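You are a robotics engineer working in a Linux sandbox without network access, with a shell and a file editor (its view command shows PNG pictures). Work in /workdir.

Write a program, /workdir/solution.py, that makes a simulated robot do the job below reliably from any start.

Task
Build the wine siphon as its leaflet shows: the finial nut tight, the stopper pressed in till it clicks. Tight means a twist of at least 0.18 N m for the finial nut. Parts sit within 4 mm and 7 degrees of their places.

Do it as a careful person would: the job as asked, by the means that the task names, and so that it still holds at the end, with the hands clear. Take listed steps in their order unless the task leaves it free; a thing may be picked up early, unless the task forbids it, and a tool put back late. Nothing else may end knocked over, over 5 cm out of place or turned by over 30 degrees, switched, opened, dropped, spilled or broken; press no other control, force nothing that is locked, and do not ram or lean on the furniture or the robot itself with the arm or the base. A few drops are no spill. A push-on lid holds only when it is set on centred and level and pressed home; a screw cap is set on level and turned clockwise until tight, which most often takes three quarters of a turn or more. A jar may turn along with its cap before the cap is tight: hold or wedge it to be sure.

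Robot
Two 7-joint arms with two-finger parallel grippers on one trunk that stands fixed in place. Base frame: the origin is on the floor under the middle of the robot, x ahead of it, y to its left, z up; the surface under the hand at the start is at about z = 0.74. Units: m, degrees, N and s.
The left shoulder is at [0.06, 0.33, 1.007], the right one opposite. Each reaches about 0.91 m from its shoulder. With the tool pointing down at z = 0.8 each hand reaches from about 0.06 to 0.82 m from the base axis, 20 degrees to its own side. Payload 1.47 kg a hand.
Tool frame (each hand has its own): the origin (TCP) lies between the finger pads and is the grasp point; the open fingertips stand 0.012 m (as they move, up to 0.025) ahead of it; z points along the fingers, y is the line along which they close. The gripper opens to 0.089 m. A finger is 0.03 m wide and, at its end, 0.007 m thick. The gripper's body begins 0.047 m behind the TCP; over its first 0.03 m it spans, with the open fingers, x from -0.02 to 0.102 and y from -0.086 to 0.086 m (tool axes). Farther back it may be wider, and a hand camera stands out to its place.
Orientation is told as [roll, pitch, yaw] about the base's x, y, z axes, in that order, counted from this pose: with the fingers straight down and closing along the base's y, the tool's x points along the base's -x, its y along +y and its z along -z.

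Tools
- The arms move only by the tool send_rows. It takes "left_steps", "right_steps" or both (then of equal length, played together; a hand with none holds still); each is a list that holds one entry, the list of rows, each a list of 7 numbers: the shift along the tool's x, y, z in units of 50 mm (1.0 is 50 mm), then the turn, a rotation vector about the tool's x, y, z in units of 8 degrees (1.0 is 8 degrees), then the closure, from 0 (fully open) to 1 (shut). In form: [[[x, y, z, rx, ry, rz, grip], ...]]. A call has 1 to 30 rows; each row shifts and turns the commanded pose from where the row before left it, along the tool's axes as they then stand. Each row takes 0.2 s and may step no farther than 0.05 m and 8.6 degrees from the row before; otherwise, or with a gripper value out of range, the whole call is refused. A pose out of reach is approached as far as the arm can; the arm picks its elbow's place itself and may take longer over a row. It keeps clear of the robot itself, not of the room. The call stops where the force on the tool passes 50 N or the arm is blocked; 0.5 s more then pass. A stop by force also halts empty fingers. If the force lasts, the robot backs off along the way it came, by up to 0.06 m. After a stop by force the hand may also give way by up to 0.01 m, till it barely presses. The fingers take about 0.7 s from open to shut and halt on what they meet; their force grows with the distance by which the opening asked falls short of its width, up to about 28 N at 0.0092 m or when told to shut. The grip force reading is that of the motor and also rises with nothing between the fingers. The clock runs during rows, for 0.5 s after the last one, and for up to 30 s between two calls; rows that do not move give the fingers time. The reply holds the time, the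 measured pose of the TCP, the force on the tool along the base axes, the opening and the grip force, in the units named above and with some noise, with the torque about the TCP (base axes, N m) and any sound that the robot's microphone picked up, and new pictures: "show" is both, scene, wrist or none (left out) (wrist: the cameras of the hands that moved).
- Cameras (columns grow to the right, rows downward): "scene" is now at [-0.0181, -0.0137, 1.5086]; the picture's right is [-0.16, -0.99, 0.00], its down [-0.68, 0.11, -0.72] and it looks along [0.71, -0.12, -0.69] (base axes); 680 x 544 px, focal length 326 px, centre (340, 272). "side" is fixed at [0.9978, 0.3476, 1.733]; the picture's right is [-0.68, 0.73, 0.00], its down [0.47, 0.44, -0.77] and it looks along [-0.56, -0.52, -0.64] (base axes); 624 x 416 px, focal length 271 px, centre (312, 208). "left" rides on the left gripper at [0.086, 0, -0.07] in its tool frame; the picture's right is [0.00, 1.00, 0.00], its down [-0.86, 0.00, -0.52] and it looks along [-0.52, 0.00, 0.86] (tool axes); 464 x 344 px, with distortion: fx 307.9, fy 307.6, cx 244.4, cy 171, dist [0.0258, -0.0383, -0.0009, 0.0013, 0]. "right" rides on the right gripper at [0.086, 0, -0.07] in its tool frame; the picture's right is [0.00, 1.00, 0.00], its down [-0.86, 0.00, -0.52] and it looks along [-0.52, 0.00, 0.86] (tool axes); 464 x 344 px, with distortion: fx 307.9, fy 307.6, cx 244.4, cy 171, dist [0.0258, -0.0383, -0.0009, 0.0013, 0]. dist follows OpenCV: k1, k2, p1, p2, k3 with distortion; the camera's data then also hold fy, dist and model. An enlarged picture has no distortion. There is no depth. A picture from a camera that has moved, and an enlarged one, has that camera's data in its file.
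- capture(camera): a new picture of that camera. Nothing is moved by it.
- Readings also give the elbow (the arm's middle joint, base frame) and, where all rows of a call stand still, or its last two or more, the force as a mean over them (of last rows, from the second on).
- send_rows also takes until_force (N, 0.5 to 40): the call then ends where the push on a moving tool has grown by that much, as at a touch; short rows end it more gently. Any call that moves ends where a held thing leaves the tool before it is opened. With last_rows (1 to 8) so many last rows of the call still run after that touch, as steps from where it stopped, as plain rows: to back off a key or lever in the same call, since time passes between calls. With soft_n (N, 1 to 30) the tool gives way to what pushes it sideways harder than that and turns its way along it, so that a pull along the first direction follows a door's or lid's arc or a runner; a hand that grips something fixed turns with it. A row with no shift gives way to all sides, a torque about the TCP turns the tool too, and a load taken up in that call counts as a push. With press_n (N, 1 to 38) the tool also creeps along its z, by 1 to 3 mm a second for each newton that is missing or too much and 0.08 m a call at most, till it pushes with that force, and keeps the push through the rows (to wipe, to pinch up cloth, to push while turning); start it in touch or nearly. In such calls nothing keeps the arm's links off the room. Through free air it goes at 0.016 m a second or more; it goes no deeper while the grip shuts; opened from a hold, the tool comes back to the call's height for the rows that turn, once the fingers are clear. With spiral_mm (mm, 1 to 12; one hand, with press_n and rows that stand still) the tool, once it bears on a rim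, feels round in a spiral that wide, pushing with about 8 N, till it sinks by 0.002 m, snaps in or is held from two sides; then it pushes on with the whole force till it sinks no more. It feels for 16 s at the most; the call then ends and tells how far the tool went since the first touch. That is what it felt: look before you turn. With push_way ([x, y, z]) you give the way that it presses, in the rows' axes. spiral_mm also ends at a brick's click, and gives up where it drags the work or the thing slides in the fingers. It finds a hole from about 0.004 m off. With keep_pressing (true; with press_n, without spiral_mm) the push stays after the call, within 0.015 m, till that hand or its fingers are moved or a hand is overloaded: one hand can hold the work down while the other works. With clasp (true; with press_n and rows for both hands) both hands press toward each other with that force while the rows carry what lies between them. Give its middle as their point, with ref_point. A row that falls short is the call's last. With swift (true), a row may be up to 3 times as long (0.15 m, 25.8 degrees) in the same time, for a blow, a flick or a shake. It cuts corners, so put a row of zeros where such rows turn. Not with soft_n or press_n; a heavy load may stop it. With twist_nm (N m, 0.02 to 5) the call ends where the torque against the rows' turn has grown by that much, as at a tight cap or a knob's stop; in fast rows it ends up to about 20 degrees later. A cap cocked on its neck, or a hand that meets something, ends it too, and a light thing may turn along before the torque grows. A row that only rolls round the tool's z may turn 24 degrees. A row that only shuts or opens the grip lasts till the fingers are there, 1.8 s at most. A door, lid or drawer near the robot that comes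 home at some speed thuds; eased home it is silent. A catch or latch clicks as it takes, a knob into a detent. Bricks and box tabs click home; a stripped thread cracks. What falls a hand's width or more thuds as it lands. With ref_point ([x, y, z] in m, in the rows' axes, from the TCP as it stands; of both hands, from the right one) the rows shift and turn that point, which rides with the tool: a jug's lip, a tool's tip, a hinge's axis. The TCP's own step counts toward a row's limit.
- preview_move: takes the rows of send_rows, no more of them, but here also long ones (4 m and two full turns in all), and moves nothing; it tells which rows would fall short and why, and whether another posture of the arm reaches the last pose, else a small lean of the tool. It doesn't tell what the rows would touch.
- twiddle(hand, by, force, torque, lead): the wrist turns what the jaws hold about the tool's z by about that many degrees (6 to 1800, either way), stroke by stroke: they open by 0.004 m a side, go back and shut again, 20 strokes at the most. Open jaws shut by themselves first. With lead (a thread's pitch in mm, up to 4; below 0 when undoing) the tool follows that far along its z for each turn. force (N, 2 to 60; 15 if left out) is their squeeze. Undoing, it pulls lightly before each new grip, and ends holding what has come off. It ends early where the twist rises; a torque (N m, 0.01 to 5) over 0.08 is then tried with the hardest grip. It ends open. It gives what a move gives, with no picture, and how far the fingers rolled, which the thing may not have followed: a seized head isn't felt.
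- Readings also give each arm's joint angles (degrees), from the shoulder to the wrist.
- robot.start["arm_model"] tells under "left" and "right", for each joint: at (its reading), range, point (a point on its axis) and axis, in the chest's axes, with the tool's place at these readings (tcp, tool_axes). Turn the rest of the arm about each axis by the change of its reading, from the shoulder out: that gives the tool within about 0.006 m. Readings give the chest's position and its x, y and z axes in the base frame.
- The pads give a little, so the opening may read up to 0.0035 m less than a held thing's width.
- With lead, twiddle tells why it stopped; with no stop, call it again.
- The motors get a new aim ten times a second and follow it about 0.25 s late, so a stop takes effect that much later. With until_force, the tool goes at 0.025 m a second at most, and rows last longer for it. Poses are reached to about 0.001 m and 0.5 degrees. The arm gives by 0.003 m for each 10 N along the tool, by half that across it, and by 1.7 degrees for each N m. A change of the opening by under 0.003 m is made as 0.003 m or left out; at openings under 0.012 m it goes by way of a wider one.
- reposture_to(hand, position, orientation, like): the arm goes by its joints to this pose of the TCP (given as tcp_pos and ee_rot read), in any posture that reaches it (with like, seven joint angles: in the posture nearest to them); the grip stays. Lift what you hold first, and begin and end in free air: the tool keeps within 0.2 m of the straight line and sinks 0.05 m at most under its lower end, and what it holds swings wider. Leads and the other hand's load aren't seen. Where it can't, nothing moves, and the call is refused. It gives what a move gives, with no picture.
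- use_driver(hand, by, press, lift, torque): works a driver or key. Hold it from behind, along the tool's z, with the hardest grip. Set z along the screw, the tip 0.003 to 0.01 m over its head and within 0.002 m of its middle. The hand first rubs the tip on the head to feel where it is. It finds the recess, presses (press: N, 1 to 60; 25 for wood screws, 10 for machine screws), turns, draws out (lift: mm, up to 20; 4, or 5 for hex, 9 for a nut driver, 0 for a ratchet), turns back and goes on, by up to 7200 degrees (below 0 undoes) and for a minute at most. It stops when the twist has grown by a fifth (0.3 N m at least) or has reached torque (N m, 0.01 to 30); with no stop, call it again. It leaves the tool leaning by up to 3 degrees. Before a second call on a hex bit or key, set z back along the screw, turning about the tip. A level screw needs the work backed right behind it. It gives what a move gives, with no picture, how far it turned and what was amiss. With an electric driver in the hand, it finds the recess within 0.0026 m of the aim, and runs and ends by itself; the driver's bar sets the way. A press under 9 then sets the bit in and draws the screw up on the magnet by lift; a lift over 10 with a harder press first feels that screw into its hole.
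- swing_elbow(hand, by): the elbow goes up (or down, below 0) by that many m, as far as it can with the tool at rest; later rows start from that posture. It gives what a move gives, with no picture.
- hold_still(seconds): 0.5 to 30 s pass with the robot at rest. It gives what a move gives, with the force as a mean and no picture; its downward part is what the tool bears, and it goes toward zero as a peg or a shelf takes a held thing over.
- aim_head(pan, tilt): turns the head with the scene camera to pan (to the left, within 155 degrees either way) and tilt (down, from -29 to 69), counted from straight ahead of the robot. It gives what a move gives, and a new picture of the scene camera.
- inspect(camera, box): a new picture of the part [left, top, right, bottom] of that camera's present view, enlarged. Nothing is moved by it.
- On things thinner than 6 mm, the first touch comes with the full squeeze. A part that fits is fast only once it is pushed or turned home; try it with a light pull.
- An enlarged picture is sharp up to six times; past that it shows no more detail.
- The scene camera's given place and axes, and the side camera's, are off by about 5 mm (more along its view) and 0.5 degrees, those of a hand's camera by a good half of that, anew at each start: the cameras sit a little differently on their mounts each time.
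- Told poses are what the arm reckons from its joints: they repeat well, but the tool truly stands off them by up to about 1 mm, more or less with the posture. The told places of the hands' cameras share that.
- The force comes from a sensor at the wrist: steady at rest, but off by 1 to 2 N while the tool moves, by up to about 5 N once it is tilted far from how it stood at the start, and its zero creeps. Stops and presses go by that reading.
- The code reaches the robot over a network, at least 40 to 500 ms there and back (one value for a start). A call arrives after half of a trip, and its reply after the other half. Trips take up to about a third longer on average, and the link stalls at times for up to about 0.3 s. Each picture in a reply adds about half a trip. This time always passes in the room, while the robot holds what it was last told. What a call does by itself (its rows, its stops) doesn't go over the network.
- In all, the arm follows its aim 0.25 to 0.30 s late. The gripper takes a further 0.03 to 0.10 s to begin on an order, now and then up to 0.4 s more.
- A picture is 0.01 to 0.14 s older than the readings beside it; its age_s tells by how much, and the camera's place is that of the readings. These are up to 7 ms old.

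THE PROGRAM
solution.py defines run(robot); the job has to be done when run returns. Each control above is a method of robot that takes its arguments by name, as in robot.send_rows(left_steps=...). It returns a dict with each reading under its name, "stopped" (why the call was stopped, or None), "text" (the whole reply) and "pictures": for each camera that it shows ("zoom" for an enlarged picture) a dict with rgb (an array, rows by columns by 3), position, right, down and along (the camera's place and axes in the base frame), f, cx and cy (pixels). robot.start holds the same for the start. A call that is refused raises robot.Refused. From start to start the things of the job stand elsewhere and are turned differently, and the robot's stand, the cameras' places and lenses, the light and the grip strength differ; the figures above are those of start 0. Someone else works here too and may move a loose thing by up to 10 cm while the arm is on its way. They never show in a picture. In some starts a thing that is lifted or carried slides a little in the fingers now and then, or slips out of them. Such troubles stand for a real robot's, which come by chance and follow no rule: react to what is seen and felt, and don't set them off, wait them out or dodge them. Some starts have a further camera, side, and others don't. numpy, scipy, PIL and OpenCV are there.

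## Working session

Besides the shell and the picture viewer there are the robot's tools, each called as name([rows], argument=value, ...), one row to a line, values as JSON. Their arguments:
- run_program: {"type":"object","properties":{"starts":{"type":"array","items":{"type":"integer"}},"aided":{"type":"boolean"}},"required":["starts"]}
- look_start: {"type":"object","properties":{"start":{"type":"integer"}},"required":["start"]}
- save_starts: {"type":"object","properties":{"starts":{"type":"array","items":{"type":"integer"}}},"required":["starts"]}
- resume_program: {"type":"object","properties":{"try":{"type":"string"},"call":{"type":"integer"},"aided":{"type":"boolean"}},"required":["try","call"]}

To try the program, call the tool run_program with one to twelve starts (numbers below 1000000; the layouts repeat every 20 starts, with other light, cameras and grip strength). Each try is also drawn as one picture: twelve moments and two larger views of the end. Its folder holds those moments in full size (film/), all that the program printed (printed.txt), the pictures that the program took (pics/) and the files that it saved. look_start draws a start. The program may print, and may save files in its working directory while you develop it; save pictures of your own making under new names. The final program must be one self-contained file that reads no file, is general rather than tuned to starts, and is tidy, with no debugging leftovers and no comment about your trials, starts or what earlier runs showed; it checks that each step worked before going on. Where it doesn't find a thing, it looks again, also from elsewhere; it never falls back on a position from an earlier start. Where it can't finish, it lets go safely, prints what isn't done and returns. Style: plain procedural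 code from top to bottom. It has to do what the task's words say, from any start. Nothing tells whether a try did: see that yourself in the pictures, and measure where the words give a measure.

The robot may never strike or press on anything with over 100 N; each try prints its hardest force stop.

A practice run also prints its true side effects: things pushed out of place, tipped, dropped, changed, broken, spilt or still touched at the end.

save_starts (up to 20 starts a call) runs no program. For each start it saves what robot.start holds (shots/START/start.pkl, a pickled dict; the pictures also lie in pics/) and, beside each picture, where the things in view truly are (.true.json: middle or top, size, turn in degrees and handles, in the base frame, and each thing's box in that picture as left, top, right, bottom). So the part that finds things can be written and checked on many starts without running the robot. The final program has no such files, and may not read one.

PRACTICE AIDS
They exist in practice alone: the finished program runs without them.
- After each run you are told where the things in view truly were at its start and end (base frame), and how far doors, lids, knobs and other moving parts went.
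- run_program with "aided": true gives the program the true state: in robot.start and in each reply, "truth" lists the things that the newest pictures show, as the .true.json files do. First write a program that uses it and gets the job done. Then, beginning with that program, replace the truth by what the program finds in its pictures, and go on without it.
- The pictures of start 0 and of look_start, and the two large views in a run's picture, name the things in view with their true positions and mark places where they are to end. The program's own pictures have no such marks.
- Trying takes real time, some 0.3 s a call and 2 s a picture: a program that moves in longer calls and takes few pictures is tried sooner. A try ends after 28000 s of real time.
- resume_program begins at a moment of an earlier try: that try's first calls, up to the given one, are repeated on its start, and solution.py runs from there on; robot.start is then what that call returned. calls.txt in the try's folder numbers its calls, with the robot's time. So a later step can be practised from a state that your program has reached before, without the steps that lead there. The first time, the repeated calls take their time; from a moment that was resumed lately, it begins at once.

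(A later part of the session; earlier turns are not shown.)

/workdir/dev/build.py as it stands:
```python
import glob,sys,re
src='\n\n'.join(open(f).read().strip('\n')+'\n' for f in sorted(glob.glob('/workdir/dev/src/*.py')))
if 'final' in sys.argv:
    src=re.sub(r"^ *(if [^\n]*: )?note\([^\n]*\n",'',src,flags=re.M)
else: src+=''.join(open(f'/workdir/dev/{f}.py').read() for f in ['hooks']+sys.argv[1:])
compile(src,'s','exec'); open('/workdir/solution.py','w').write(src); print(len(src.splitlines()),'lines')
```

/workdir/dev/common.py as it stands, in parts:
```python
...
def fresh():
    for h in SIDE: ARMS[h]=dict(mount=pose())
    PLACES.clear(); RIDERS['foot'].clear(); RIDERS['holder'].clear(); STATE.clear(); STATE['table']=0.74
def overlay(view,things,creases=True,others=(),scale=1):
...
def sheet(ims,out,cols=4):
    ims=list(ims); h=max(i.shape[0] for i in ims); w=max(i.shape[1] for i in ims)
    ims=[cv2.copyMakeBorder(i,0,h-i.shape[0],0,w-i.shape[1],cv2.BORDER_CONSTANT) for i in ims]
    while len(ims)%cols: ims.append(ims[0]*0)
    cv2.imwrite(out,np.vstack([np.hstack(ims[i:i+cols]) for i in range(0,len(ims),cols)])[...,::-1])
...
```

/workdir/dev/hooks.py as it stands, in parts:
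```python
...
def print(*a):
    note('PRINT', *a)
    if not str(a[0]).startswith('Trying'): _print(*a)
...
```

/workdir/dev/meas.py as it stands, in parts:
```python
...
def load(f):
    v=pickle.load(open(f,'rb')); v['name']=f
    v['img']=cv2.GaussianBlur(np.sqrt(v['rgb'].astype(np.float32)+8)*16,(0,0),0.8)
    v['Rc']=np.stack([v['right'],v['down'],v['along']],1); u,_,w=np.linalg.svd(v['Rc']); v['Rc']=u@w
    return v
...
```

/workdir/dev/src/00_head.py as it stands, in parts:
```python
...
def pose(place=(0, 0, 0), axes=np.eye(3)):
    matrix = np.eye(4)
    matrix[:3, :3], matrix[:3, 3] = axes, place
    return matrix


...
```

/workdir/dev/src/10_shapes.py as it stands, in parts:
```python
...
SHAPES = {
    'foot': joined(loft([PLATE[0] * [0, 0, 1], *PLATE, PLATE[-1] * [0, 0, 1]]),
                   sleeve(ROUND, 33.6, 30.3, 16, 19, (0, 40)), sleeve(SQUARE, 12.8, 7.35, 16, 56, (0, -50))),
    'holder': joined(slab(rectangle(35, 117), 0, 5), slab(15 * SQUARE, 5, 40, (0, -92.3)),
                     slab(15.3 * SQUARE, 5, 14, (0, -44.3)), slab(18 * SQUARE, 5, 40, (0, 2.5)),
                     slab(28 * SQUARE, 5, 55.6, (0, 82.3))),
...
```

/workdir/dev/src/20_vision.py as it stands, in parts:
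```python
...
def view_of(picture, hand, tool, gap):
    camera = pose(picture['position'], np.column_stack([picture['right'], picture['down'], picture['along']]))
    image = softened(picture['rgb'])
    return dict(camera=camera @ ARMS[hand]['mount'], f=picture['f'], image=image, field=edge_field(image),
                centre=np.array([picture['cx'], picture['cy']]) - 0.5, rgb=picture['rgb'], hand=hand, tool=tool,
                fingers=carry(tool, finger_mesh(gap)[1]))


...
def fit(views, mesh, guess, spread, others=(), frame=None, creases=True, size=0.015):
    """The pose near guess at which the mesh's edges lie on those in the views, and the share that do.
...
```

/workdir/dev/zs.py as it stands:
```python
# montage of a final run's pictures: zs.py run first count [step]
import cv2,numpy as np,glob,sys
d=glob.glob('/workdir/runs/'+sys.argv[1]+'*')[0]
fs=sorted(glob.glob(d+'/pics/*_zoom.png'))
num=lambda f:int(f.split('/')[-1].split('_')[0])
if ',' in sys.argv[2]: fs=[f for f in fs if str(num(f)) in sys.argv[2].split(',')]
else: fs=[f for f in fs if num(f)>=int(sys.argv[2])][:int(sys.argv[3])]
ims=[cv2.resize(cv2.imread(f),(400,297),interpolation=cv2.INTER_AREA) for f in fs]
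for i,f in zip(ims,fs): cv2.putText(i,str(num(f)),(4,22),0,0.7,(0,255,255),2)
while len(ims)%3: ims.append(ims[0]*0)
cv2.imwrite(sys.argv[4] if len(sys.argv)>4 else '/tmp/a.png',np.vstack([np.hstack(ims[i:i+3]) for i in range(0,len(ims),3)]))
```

View /tmp/a.png

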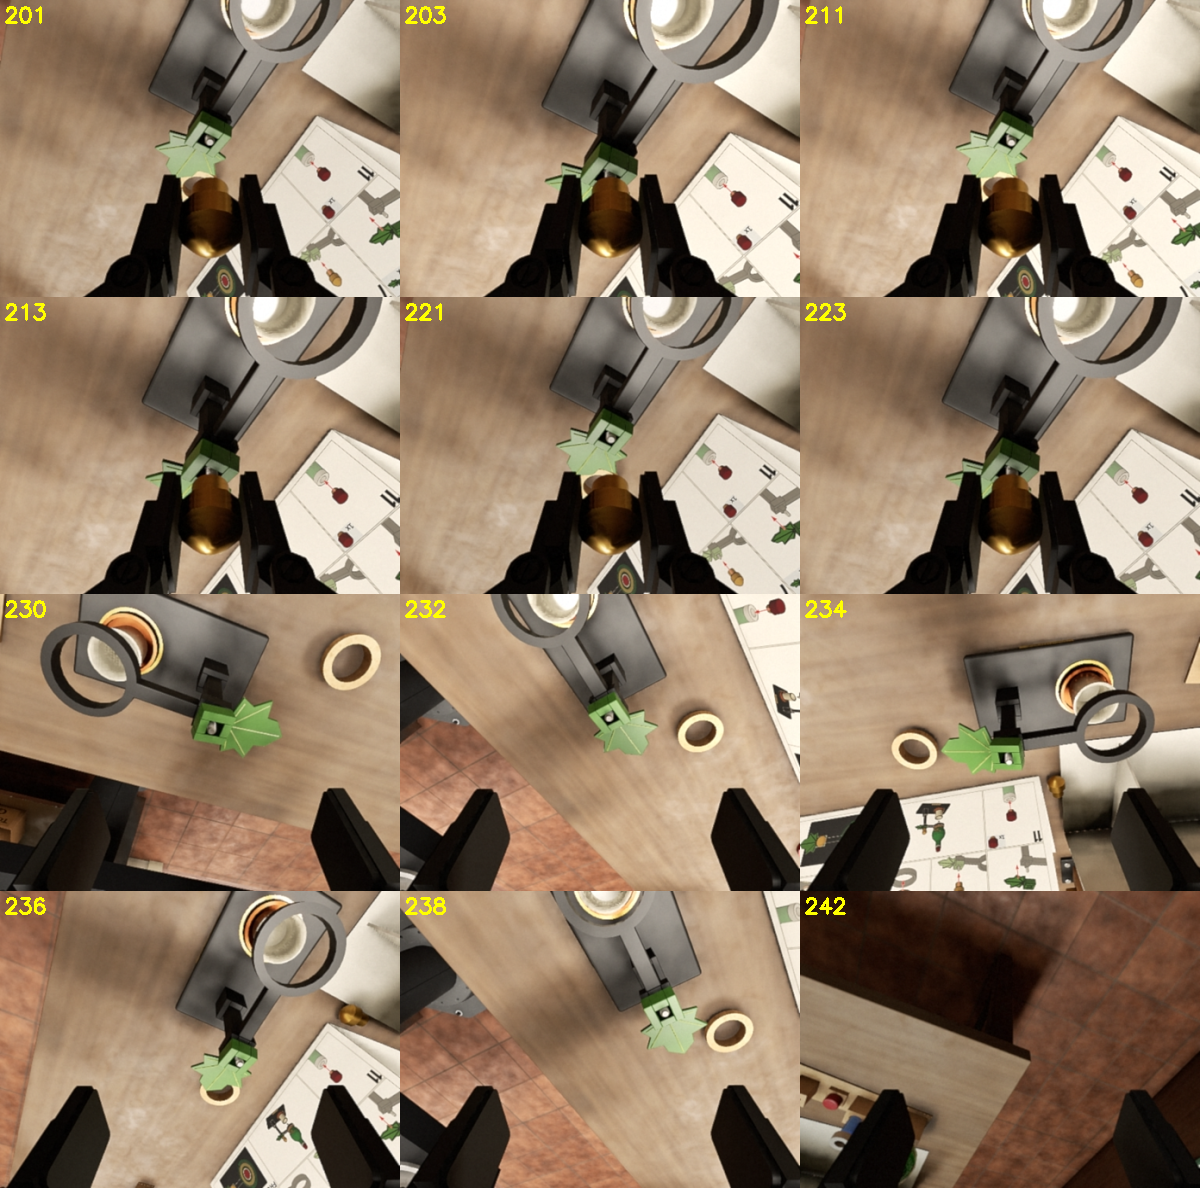

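```bash
cd /workdir/dev; python3 zs.py 022_start207 83 12; sed -n 70,125p ../runs/022_start207/calls.txt | tr '\n' ';'
```

```text
70 172.4 s send_rows;71 172.7 s inspect;72 174.8 s send_rows;73 176.6 s send_rows;74 180.0 s send_rows;75 181.6 s send_rows;76 183.9 s send_rows;77 189.9 s send_rows;78 190.2 s inspect;79 192.9 s send_rows;80 193.1 s inspect;81 195.7 s send_rows;82 197.5 s send_rows;83 199.3 s send_rows;84 201.1 s send_rows;85 204.0 s send_rows;86 205.4 s send_rows;87 208.0 s send_rows;88 208.2 s inspect;89 208.9 s preview_move;90 212.1 s send_rows;91 212.3 s inspect;92 214.8 s send_rows;93 215.0 s inspect;94 217.3 s send_rows;95 219.2 s send_rows;96 221.0 s send_rows;97 226.2 s send_rows;98 227.8 s send_rows;99 230.7 s send_rows;100 235.1 s send_rows;101 236.3 s hold_still;102 238.2 s send_rows;103 238.4 s inspect;104 240.9 s send_rows;105 241.2 s inspect;106 243.6 s send_rows;107 245.4 s send_rows;108 251.5 s send_rows;109 252.9 s send_rows;110 256.3 s send_rows;111 256.5 s inspect;112 261.8 s send_rows;113 262.0 s preview_move;114 266.1 s send_rows;115 266.4 s inspect;116 268.8 s send_rows;117 269.1 s inspect;118 271.2 s send_rows;119 273.0 s send_rows;120 274.8 s send_rows;121 276.6 s send_rows;122 279.4 s send_rows;123 281.0 s send_rows;124 283.3 s send_rows;125 288.5 s send_rows;
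```

View /tmp/a.png

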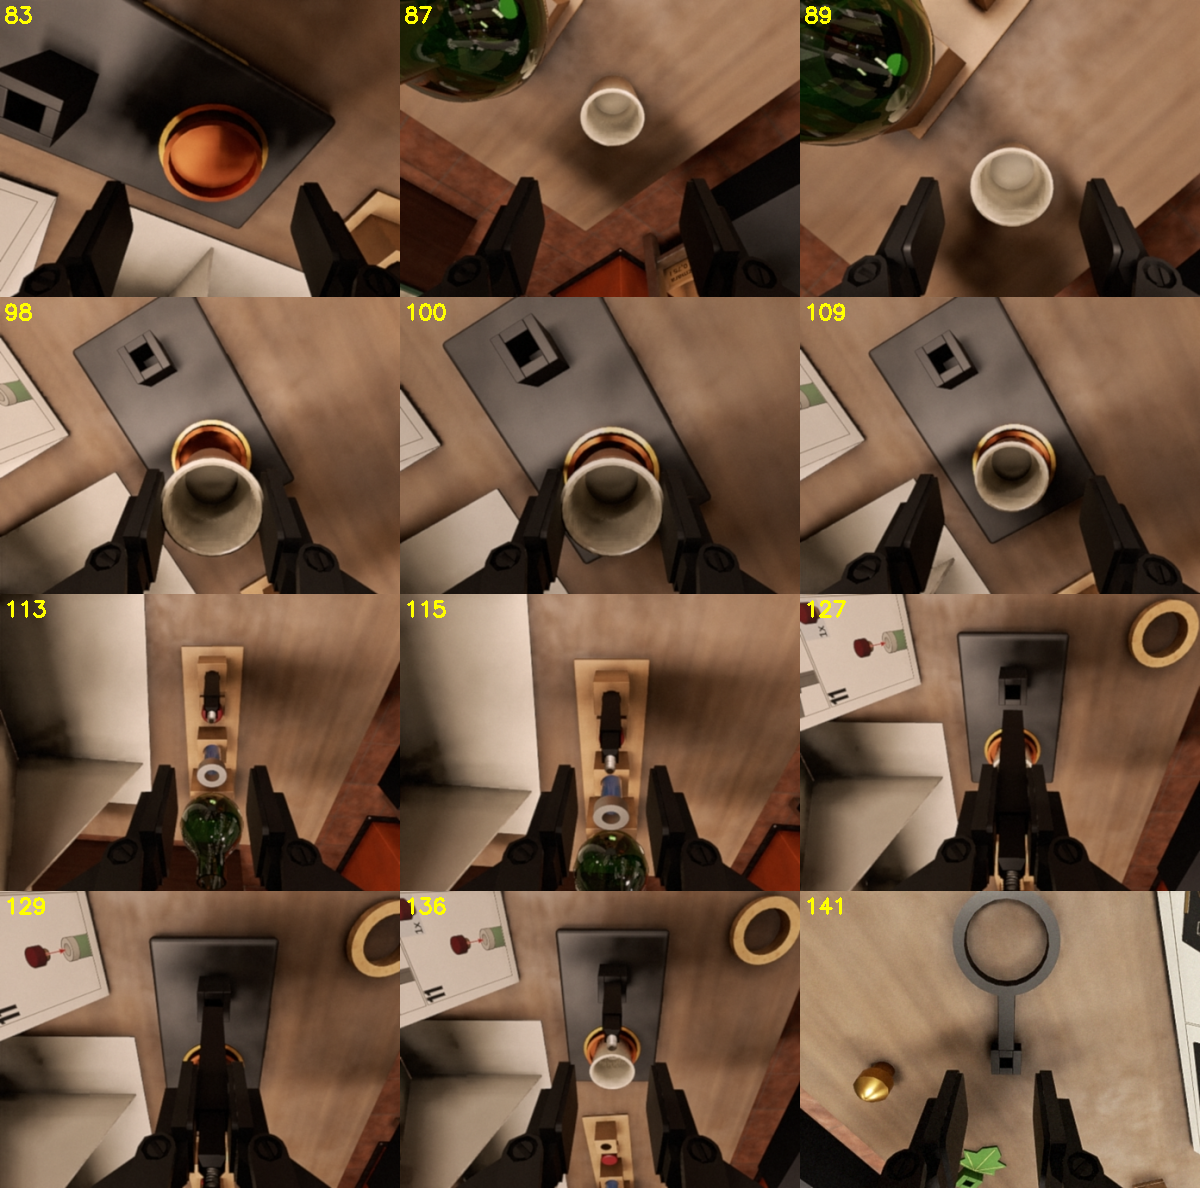

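```bash
cd /workdir/dev; cat common.py | head -60; cat ../runs/022_start207/pics/109_zoom.json; cat t_plan.py
```

```text
import glob,pickle,time,sys,os
def source(upto='99'):
    return ''.join(open(f).read() for f in sorted(glob.glob('/workdir/dev/src/*.py')) if os.path.basename(f)[:2]<=upto)
def note(*a): print(*a)
exec(compile(source(),'solution','exec'))
np.set_printoptions(suppress=True,precision=2,linewidth=200)
def load_view(f):
    p=pickle.load(open(f,'rb')); T=p['tool']
    if isinstance(T,tuple): T=pose(*T)
    return view_of(p,p['hand'],T,p.get('gap',WIDEST))
def fresh():
    for h in SIDE: ARMS[h]=dict(mount=pose())
    PLACES.clear(); RIDERS['foot'].clear(); RIDERS['holder'].clear(); STATE.clear(); STATE['table']=0.74
def overlay(view,things,creases=True,others=(),scale=1):
    im=cv2.resize(view['rgb'],None,fx=scale,fy=scale,interpolation=cv2.INTER_CUBIC)
    for mesh,where in things:
        px,n,_=expected_edges(view,placed(mesh,where),pose(where[:3,3]),others,creases)
        if len(px)==0: continue
        m,s,_=edge_misses(view,px,n,2)
        for p,mm,ss in zip(px,m,s):
            x,y=np.round((p+0.5)*scale-0.5).astype(int); cv2.circle(im,(int(x),int(y)),1 if scale>1 else 0,(0,255,0) if abs(mm)<1 and ss>3 else (255,0,255),-1)
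    return im
def sheet(ims,out,cols=4):
    ims=list(ims); h=max(i.shape[0] for i in ims); w=max(i.shape[1] for i in ims)
    ims=[cv2.copyMakeBorder(i,0,h-i.shape[0],0,w-i.shape[1],cv2.BORDER_CONSTANT) for i in ims]
    while len(ims)%cols: ims.append(ims[0]*0)
    cv2.imwrite(out,np.vstack([np.hstack(ims[i:i+cols]) for i in range(0,len(ims),cols)])[...,::-1])
NAMES={'copper drip dish':'dish','stoneware tasting cup':'cup','square iron post':'post','ring arm':'arm','iron vine leaf':'leaf','cork ring':'cork','siphon flask':'flask','ice tube':'tube','finial nut':'nut','tube stopper':'stopper','parts holder':'holder','siphon foot':'foot'}
def mid(name,where):
    v=SHAPES[name][1].reshape(-1,3); return carry(where,(v.min(0)+v.max(0))/2)
def load_look(f):
    p=pickle.load(open(f,'rb')); v=p['view']; v['image']=softened(v['rgb']); v['field']=edge_field(v['image'])
    PLACES.clear(); PLACES.update(p['places']); RIDERS.update(p['riders']); return v,p
{"position": [0.4546, 0.0536, 0.9623], "right": [-0.8625, 0.5061, 0.0012], "down": [0.4994, 0.8508, 0.1636], "along": [0.0819, 0.1418, -0.9865], "f": 304.9, "cx": 245.8, "cy": 172.4, "age_s": 0.021}exec(open('/workdir/dev/common.py').read())
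def note(*a): pass
def park(h): ARMS[h]['stance']=lookout(h,0.33,0.42*SIDE[h],TABLE+0.32)
def in_reach(h,s): return True
def reading(h,n): return np.zeros(7)
out=[]
def take(name,hand,g,spot): out.append(f'[{name} {hand[0]}{g[4]:.0f}:{g[3]:.0f}'); return True
def set_down(hand,r,goal): PLACES[cur]=goal; out.append(f'>{r[3]:.0f},{r[4]:.0f}@{goal[0,3]:.2f},{goal[1,3]:.2f}]')
def travel(*a): pass
def drag(n): raise Trouble('drag')
def look(h): pass
def confirm(*a): pass
for f in sorted(sum((glob.glob(f'/workdir/runs/{a}*/world2.pkl') for a in sys.argv[1:]),[])):
    fresh(); P,STATE['foreign'],STATE['free'],STATE['wood']=pickle.load(open(f,'rb')); PLACES.update(P); STATE['failed']=[]
    for h in SIDE: ARMS[h].update(holds=None,grip=0); park(h)
    out.clear(); t=time.time(); cur='nut'
    try:
        for _ in range(3): stand_up('nut')
    except Trouble as e: out.append('NUTUP-FAIL')
    for cur in SEATS:
        try:
            for _ in range(3):
                plan=choose(cur,seat_of(cur))
                if plan: break
                relay(cur)
            hand,g,r,spot=plan; out.append(f'{cur} {hand[0]}{g[4]:.0f}')
        except Trouble as e: out.append(cur+' FAIL')
        PLACES[cur]=seat_of(cur); RIDERS['foot'].append(cur)
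    print(f.split('/')[-2][-3:],' '.join(out),round(time.time()-t),flush=True)
```

```bash
cd /workdir/dev; cat >> common.py <<'E'
import json
def load_zoom(f,hand='left',gap=0.06):
    p=json.load(open(f.replace('.png','.json'))); p['rgb']=cv2.imread(f)[...,::-1].copy()
    cam=pose(p['position'],np.column_stack([p['right'],p['down'],p['along']]))
    u,_,vt=np.linalg.svd(cam[:3,:3]); cam[:3,:3]=u@vt; p['right'],p['down'],p['along']=cam[:3,:3].T
    a=math.atan2(0.52,0.86); m=pose([0.086,0,-0.07],np.column_stack([[0,1,0],[-math.cos(a),0,-math.sin(a)],[-math.sin(a),0,math.cos(a)]]))
    return view_of(p,hand,cam@np.linalg.inv(m),gap)
E
cat > /tmp/c.py <<'E'
exec(open('/workdir/dev/common.py').read())
fresh()
F=pose([0.48,0.06,0.74]); ims=[]
for n in (109,136,164,168,188,200,211,235,248,251,257,273,285,299,310,332,352):
    v=load_zoom(f'/workdir/runs/022_start207/pics/{n:03d}_zoom.png')
    f,s=fit([v],SHAPES['foot'],F,(4,4,4,0.3,0.3,1))
    c,s2=fit([v],SHAPES['cup'],f@pose([0,0.04,0.02]),(4,4,0,0.3,0.3,0))
    print(n,round(s,2),round(s2,2),(np.linalg.inv(f)@c)[:3,3]*1000)
    if n>130: ims.append(cv2.putText(cv2.resize(overlay(v,[(SHAPES['cup'],c)]),(348,258)),str(n),(4,22),0,0.7,(255,255,0),2))
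sheet(ims,'/tmp/a.png',4)
E
OMP_NUM_THREADS=1 python3 /tmp/c.py
```

```text
109 0.78 0.72 [-0.15 35.32 19.99]
136 0.55 0.7 [-0.12 32.48 19.99]
164 0.51 0.74 [-0.48 35.12 20.01]
168 0.0 0.0 [ 0. 40. 20.]
188 0.65 0.63 [-0.21 35.67 19.99]
200 0.59 0.47 [-0.35 35.76 19.99]
211 0.61 0.43 [-0.38 35.76 19.99]
235 0.65 0.47 [-0.42 35.18 19.99]
248 0.65 0.56 [ 0.12 34.91 20.  ]
251 0.65 0.56 [ 0.07 34.98 20.  ]
257 0.65 0.57 [ 0.11 34.95 20.  ]
273 0.51 0.34 [ 0.7  43.55 20.  ]
285 0.48 0.35 [ 0.2  34.8  19.99]
299 0.44 0.39 [-3.91 54.43 20.  ]
310 0.48 0.4 [-0.43 35.15 20.  ]
332 0.27 0.25 [ 2.22 36.48 20.  ]
352 0.46 0.34 [-5.29 34.22 19.99]
```

View /tmp/a.png

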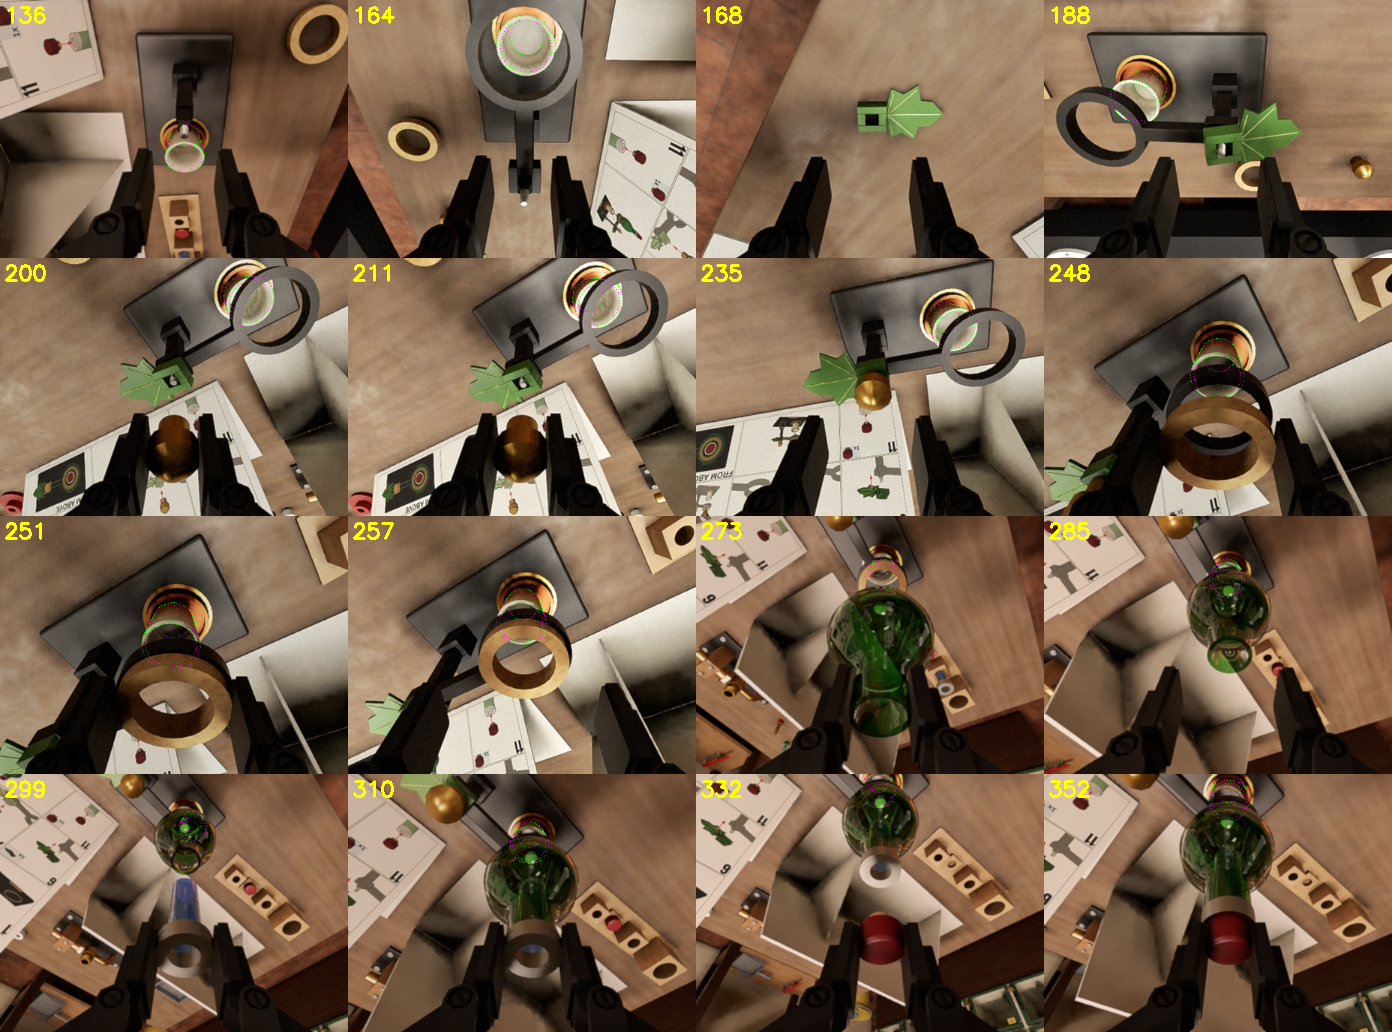

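```bash
cd /workdir/dev; cp ../solution.py keep/final_022.py; for s in 121 122 123 124 125 127 129 130; do echo "== $s"; awk '/INJECT/{buf=""} {buf=buf"\n"$0} END{print buf}' ../runs/021_start$s/log.txt | grep -E "INJECT|TROUBLE|fallen|drag|plan|STOP|END|PRINT G" | cut -c1-190 | awk '!(/no hand can/ && n++>0)' | head -14; done; python3 build.py
```

```text
== 121
1102.0 L96 INJECT stopper lift 0.04
1102.0 L96 TROUBLE stopper an emulated slip
1117.3 L99 fallen stopper [(0.73, [0.549, 0.325, 0.805], 70), (0.71, [0.549, 0.325, 0.804], 61)] [0.43, 0.25]
1182.4 L107 fallen stopper [(1.09, [0.694, -0.546, 0.753], 55), (1.0, [0.698, -0.546, 0.753], 90)] [0.48, 0.26]
1227.3 L110 fallen stopper [(0.79, [0.693, -0.526, 0.755], 90), (0.76, [0.695, -0.526, 0.756], 90)] [0.25, 0.25]
1227.3 L110 TROUBLE stopper no hand can take the stopper
1460.2 L110 PRINT Giving up, as the stopper could not be set in its place.
1490.3 L110 END real 2705 {'send_rows': 1356, 'inspect': 194, 'preview_move': 109, 'reposture_to': 8, 'twiddle': 229, 'hold_still': 2} cpu 538
== 122
1280.5 L116 INJECT stopper lift 0.06
1280.5 L116 TROUBLE stopper an emulated slip
1293.5 L119 fallen stopper [(0.82, [0.522, 0.295, 0.804], 50), (0.79, [0.521, 0.298, 0.804], 63)] [0.5, 0.25]
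1314.9 L122 fallen stopper [(0.56, [0.519, 0.297, 0.805], 90), (0.56, [0.519, 0.297, 0.805], 90)] [0.53, 0.25]
1359.7 L130 fallen stopper [(1.09, [0.691, -0.641, 0.753], 50), (1.06, [0.694, -0.641, 0.753], 61)] [0.52, 0.37]
1400.3 L133 fallen stopper [(0.79, [0.696, -0.625, 0.753], 90), (0.79, [0.696, -0.625, 0.753], 90)] [0.25, 0.25]
1400.3 L133 TROUBLE stopper no hand can take the stopper
    drag(name)
  File "solution.py", line 1468, in drag
    note('TROUBLE', name, trouble)
1606.1 L133 END real 2788 {'send_rows': 1517, 'inspect': 199, 'preview_move': 91, 'reposture_to': 7, 'hold_still': 4, 'twiddle': 242} cpu 534
== 123
 985.4 L81 INJECT stopper lift 0.057
 985.4 L81 TROUBLE stopper an emulated slip
1007.3 L84 fallen stopper [(0.65, [0.503, 0.242, 0.801], 90), (0.62, [0.504, 0.242, 0.8], 90)] [0.52, 0.25]
1060.6 L92 fallen stopper [(1.48, [0.651, 0.073, 0.753], 0), (1.47, [0.655, 0.075, 0.753], 90)] [0.48, 0.65]
1103.8 L95 fallen stopper [(0.76, [0.663, 0.073, 0.753], 180), (0.71, [0.669, 0.077, 0.753], 90)] [0.56, 0.25]
1103.8 L95 TROUBLE stopper no hand can take the stopper
1410.4 L95 PRINT Giving up, as the stopper could not be set in its place.
1445.0 L95 END real 2607 {'send_rows': 1345, 'inspect': 201, 'preview_move': 59, 'hold_still': 8, 'twiddle': 191, 'reposture_to': 2} cpu 530
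== 124
 683.9 L58 INJECT flask carry 0.1
 683.9 L58 TROUBLE flask an emulated slip
 695.8 L61 fallen flask [(0.34, [0.54, 0.294, 0.823], 1), (0.25, [0.531, -0.05, 0.906], 0)] [0.34, 0.25]
 751.6 L69 fallen flask [(0.95, [0.681, 0.042, 0.779], 63), (0.94, [0.681, 0.042, 0.779], 63)] [0.35, 0.42]
 793.0 L72 fallen flask [(0.83, [0.685, 0.045, 0.779], 63), (0.83, [0.685, 0.045, 0.779], 63)] [0.55, 0.25]
 793.0 L72 TROUBLE flask no hand can take the flask
1047.1 L72 PRINT Giving up, as the flask could not be set in its place.
1075.2 L72 END real 2203 {'send_rows': 901, 'inspect': 108, 'preview_move': 37, 'hold_still': 2, 'twiddle': 222} cpu 607
== 125
 817.4 L80 INJECT stopper lift 0.063
 817.4 L80 TROUBLE stopper an emulated slip
 831.4 L83 fallen stopper [(1.84, [0.754, 0.106, 0.757], 0), (1.75, [0.755, 0.106, 0.757], 4)] [0.49, 0.25]
 872.6 L86 fallen stopper [(1.88, [0.755, 0.106, 0.757], 0), (1.76, [0.755, 0.106, 0.757], 3)] [0.49, 0.25]
 872.6 L86 TROUBLE stopper no hand can take the stopper
1194.9 L86 PRINT Giving up, as the stopper could not be set in its place.
1229.3 L86 END real 2344 {'send_rows': 1123, 'inspect': 133, 'preview_move': 47, 'reposture_to': 5, 'hold_still': 2, 'twiddle': 230} cpu 494
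== 127
 271.3 L32 INJECT post carry 0.082
 271.3 L32 TROUBLE post an emulated slip
 286.5 L35 fallen post [(1.61, [0.534, 0.227, 0.752], 90), (1.6, [0.534, 0.227, 0.752], 90)] [0.35, 0.3]
 310.3 L38 fallen post [(1.51, [0.536, 0.228, 0.747], 91), (1.51, [0.536, 0.228, 0.747], 91)] [0.33, 0.25]
 310.3 L38 drag post left [ 0.485  0.186  0.78  40.     0.   ] [-0.045  0.     0.   ]
 353.9 L41 fallen post [(1.51, [0.522, 0.223, 0.749], 90), (1.5, [0.522, 0.223, 0.749], 90)] [0.33, 0.25]
 353.9 L41 drag post left [ 0.469  0.182  0.778 40.     0.   ] [-0.043 -0.012  0.   ]
 398.3 L44 fallen post [(1.5, [0.506, 0.212, 0.75], 90), (1.5, [0.506, 0.212, 0.75], 90)] [0.31, 0.25]
 398.3 L44 drag post left [ 0.45   0.174  0.78  80.     0.   ] [-0.043 -0.012  0.   ]
 445.5 L47 fallen post [(1.54, [0.506, 0.212, 0.75], 90), (1.53, [0.506, 0.212, 0.75], 90)] [0.33, 0.25]
 445.5 L47 drag post left [ 0.45   0.174  0.78  80.     0.   ] [-0.043 -0.012  0.   ]
 493.5 L50 fallen post [(1.52, [0.503, 0.21, 0.75], 90), (1.52, [0.503, 0.21, 0.75], 90)] [0.33, 0.25]
 493.5 L50 drag post left [ 0.525  0.236  0.782 40.     0.   ] [-0.039 -0.023  0.   ]
 540.2 L53 fallen post [(1.4, [0.486, 0.199, 0.75], 90), (1.4, [0.486, 0.199, 0.75], 90)] [0.31, 0.25]
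== 129
 212.5 L24 INJECT post lift 0.065
 212.5 L24 TROUBLE post an emulated slip
 225.4 L27 fallen post [(1.61, [0.702, 0.216, 0.754], 90), (1.61, [0.702, 0.216, 0.754], 90)] [0.37, 0.25]
 261.4 L30 fallen post [(1.54, [0.703, 0.216, 0.755], 90), (1.53, [0.703, 0.216, 0.754], 90)] [0.49, 0.25]
 261.4 L30 TROUBLE post no hand can take the post
 348.2 L30 PRINT Giving up, as the post could not be set in its place.
 356.1 L30 END real 640 {'send_rows': 333, 'inspect': 48, 'preview_move': 21} cpu 120
== 130
 279.9 L32 INJECT post lift 0.031
 279.9 L32 TROUBLE post an emulated slip
 299.9 L35 fallen post [(1.57, [0.526, 0.141, 0.747], 90), (1.56, [0.526, 0.141, 0.747], 90)] [0.41, 0.25]
 335.3 L38 fallen post [(1.55, [0.525, 0.141, 0.747], 90), (1.55, [0.525, 0.141, 0.747], 90)] [0.44, 0.25]
 335.3 L38 drag post left [ 0.515  0.074  0.776 20.     0.   ] [-0.012 -0.043  0.   ]
 388.9 L41 fallen post [(1.52, [0.523, 0.128, 0.747], 90), (1.37, [0.523, 0.128, 0.747], 90)] [0.43, 0.25]
 388.9 L41 drag post left [ 0.501  0.066  0.778 20.     0.   ] [-0.012 -0.043  0.   ]
 445.9 L44 fallen post [(1.35, [0.513, 0.09, 0.747], 90), (1.21, [0.513, 0.09, 0.747], 90)] [0.44, 0.25]
 445.9 L44 drag post left [ 0.503  0.023  0.776 40.     0.   ] [0.    0.045 0.   ]
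 501.8 L47 fallen post [(1.34, [0.515, 0.116, 0.747], 90), (1.33, [0.515, 0.116, 0.747], 90)] [0.43, 0.25]
 501.8 L47 TROUBLE post no hand can take the post
 595.1 L47 PRINT Giving up, as the post could not be set in its place.
 608.1 L47 END real 1124 {'send_rows': 628, 'inspect': 76, 'preview_move': 29, 'hold_still': 1, 'reposture_to': 2} cpu 239
1752 lines
```

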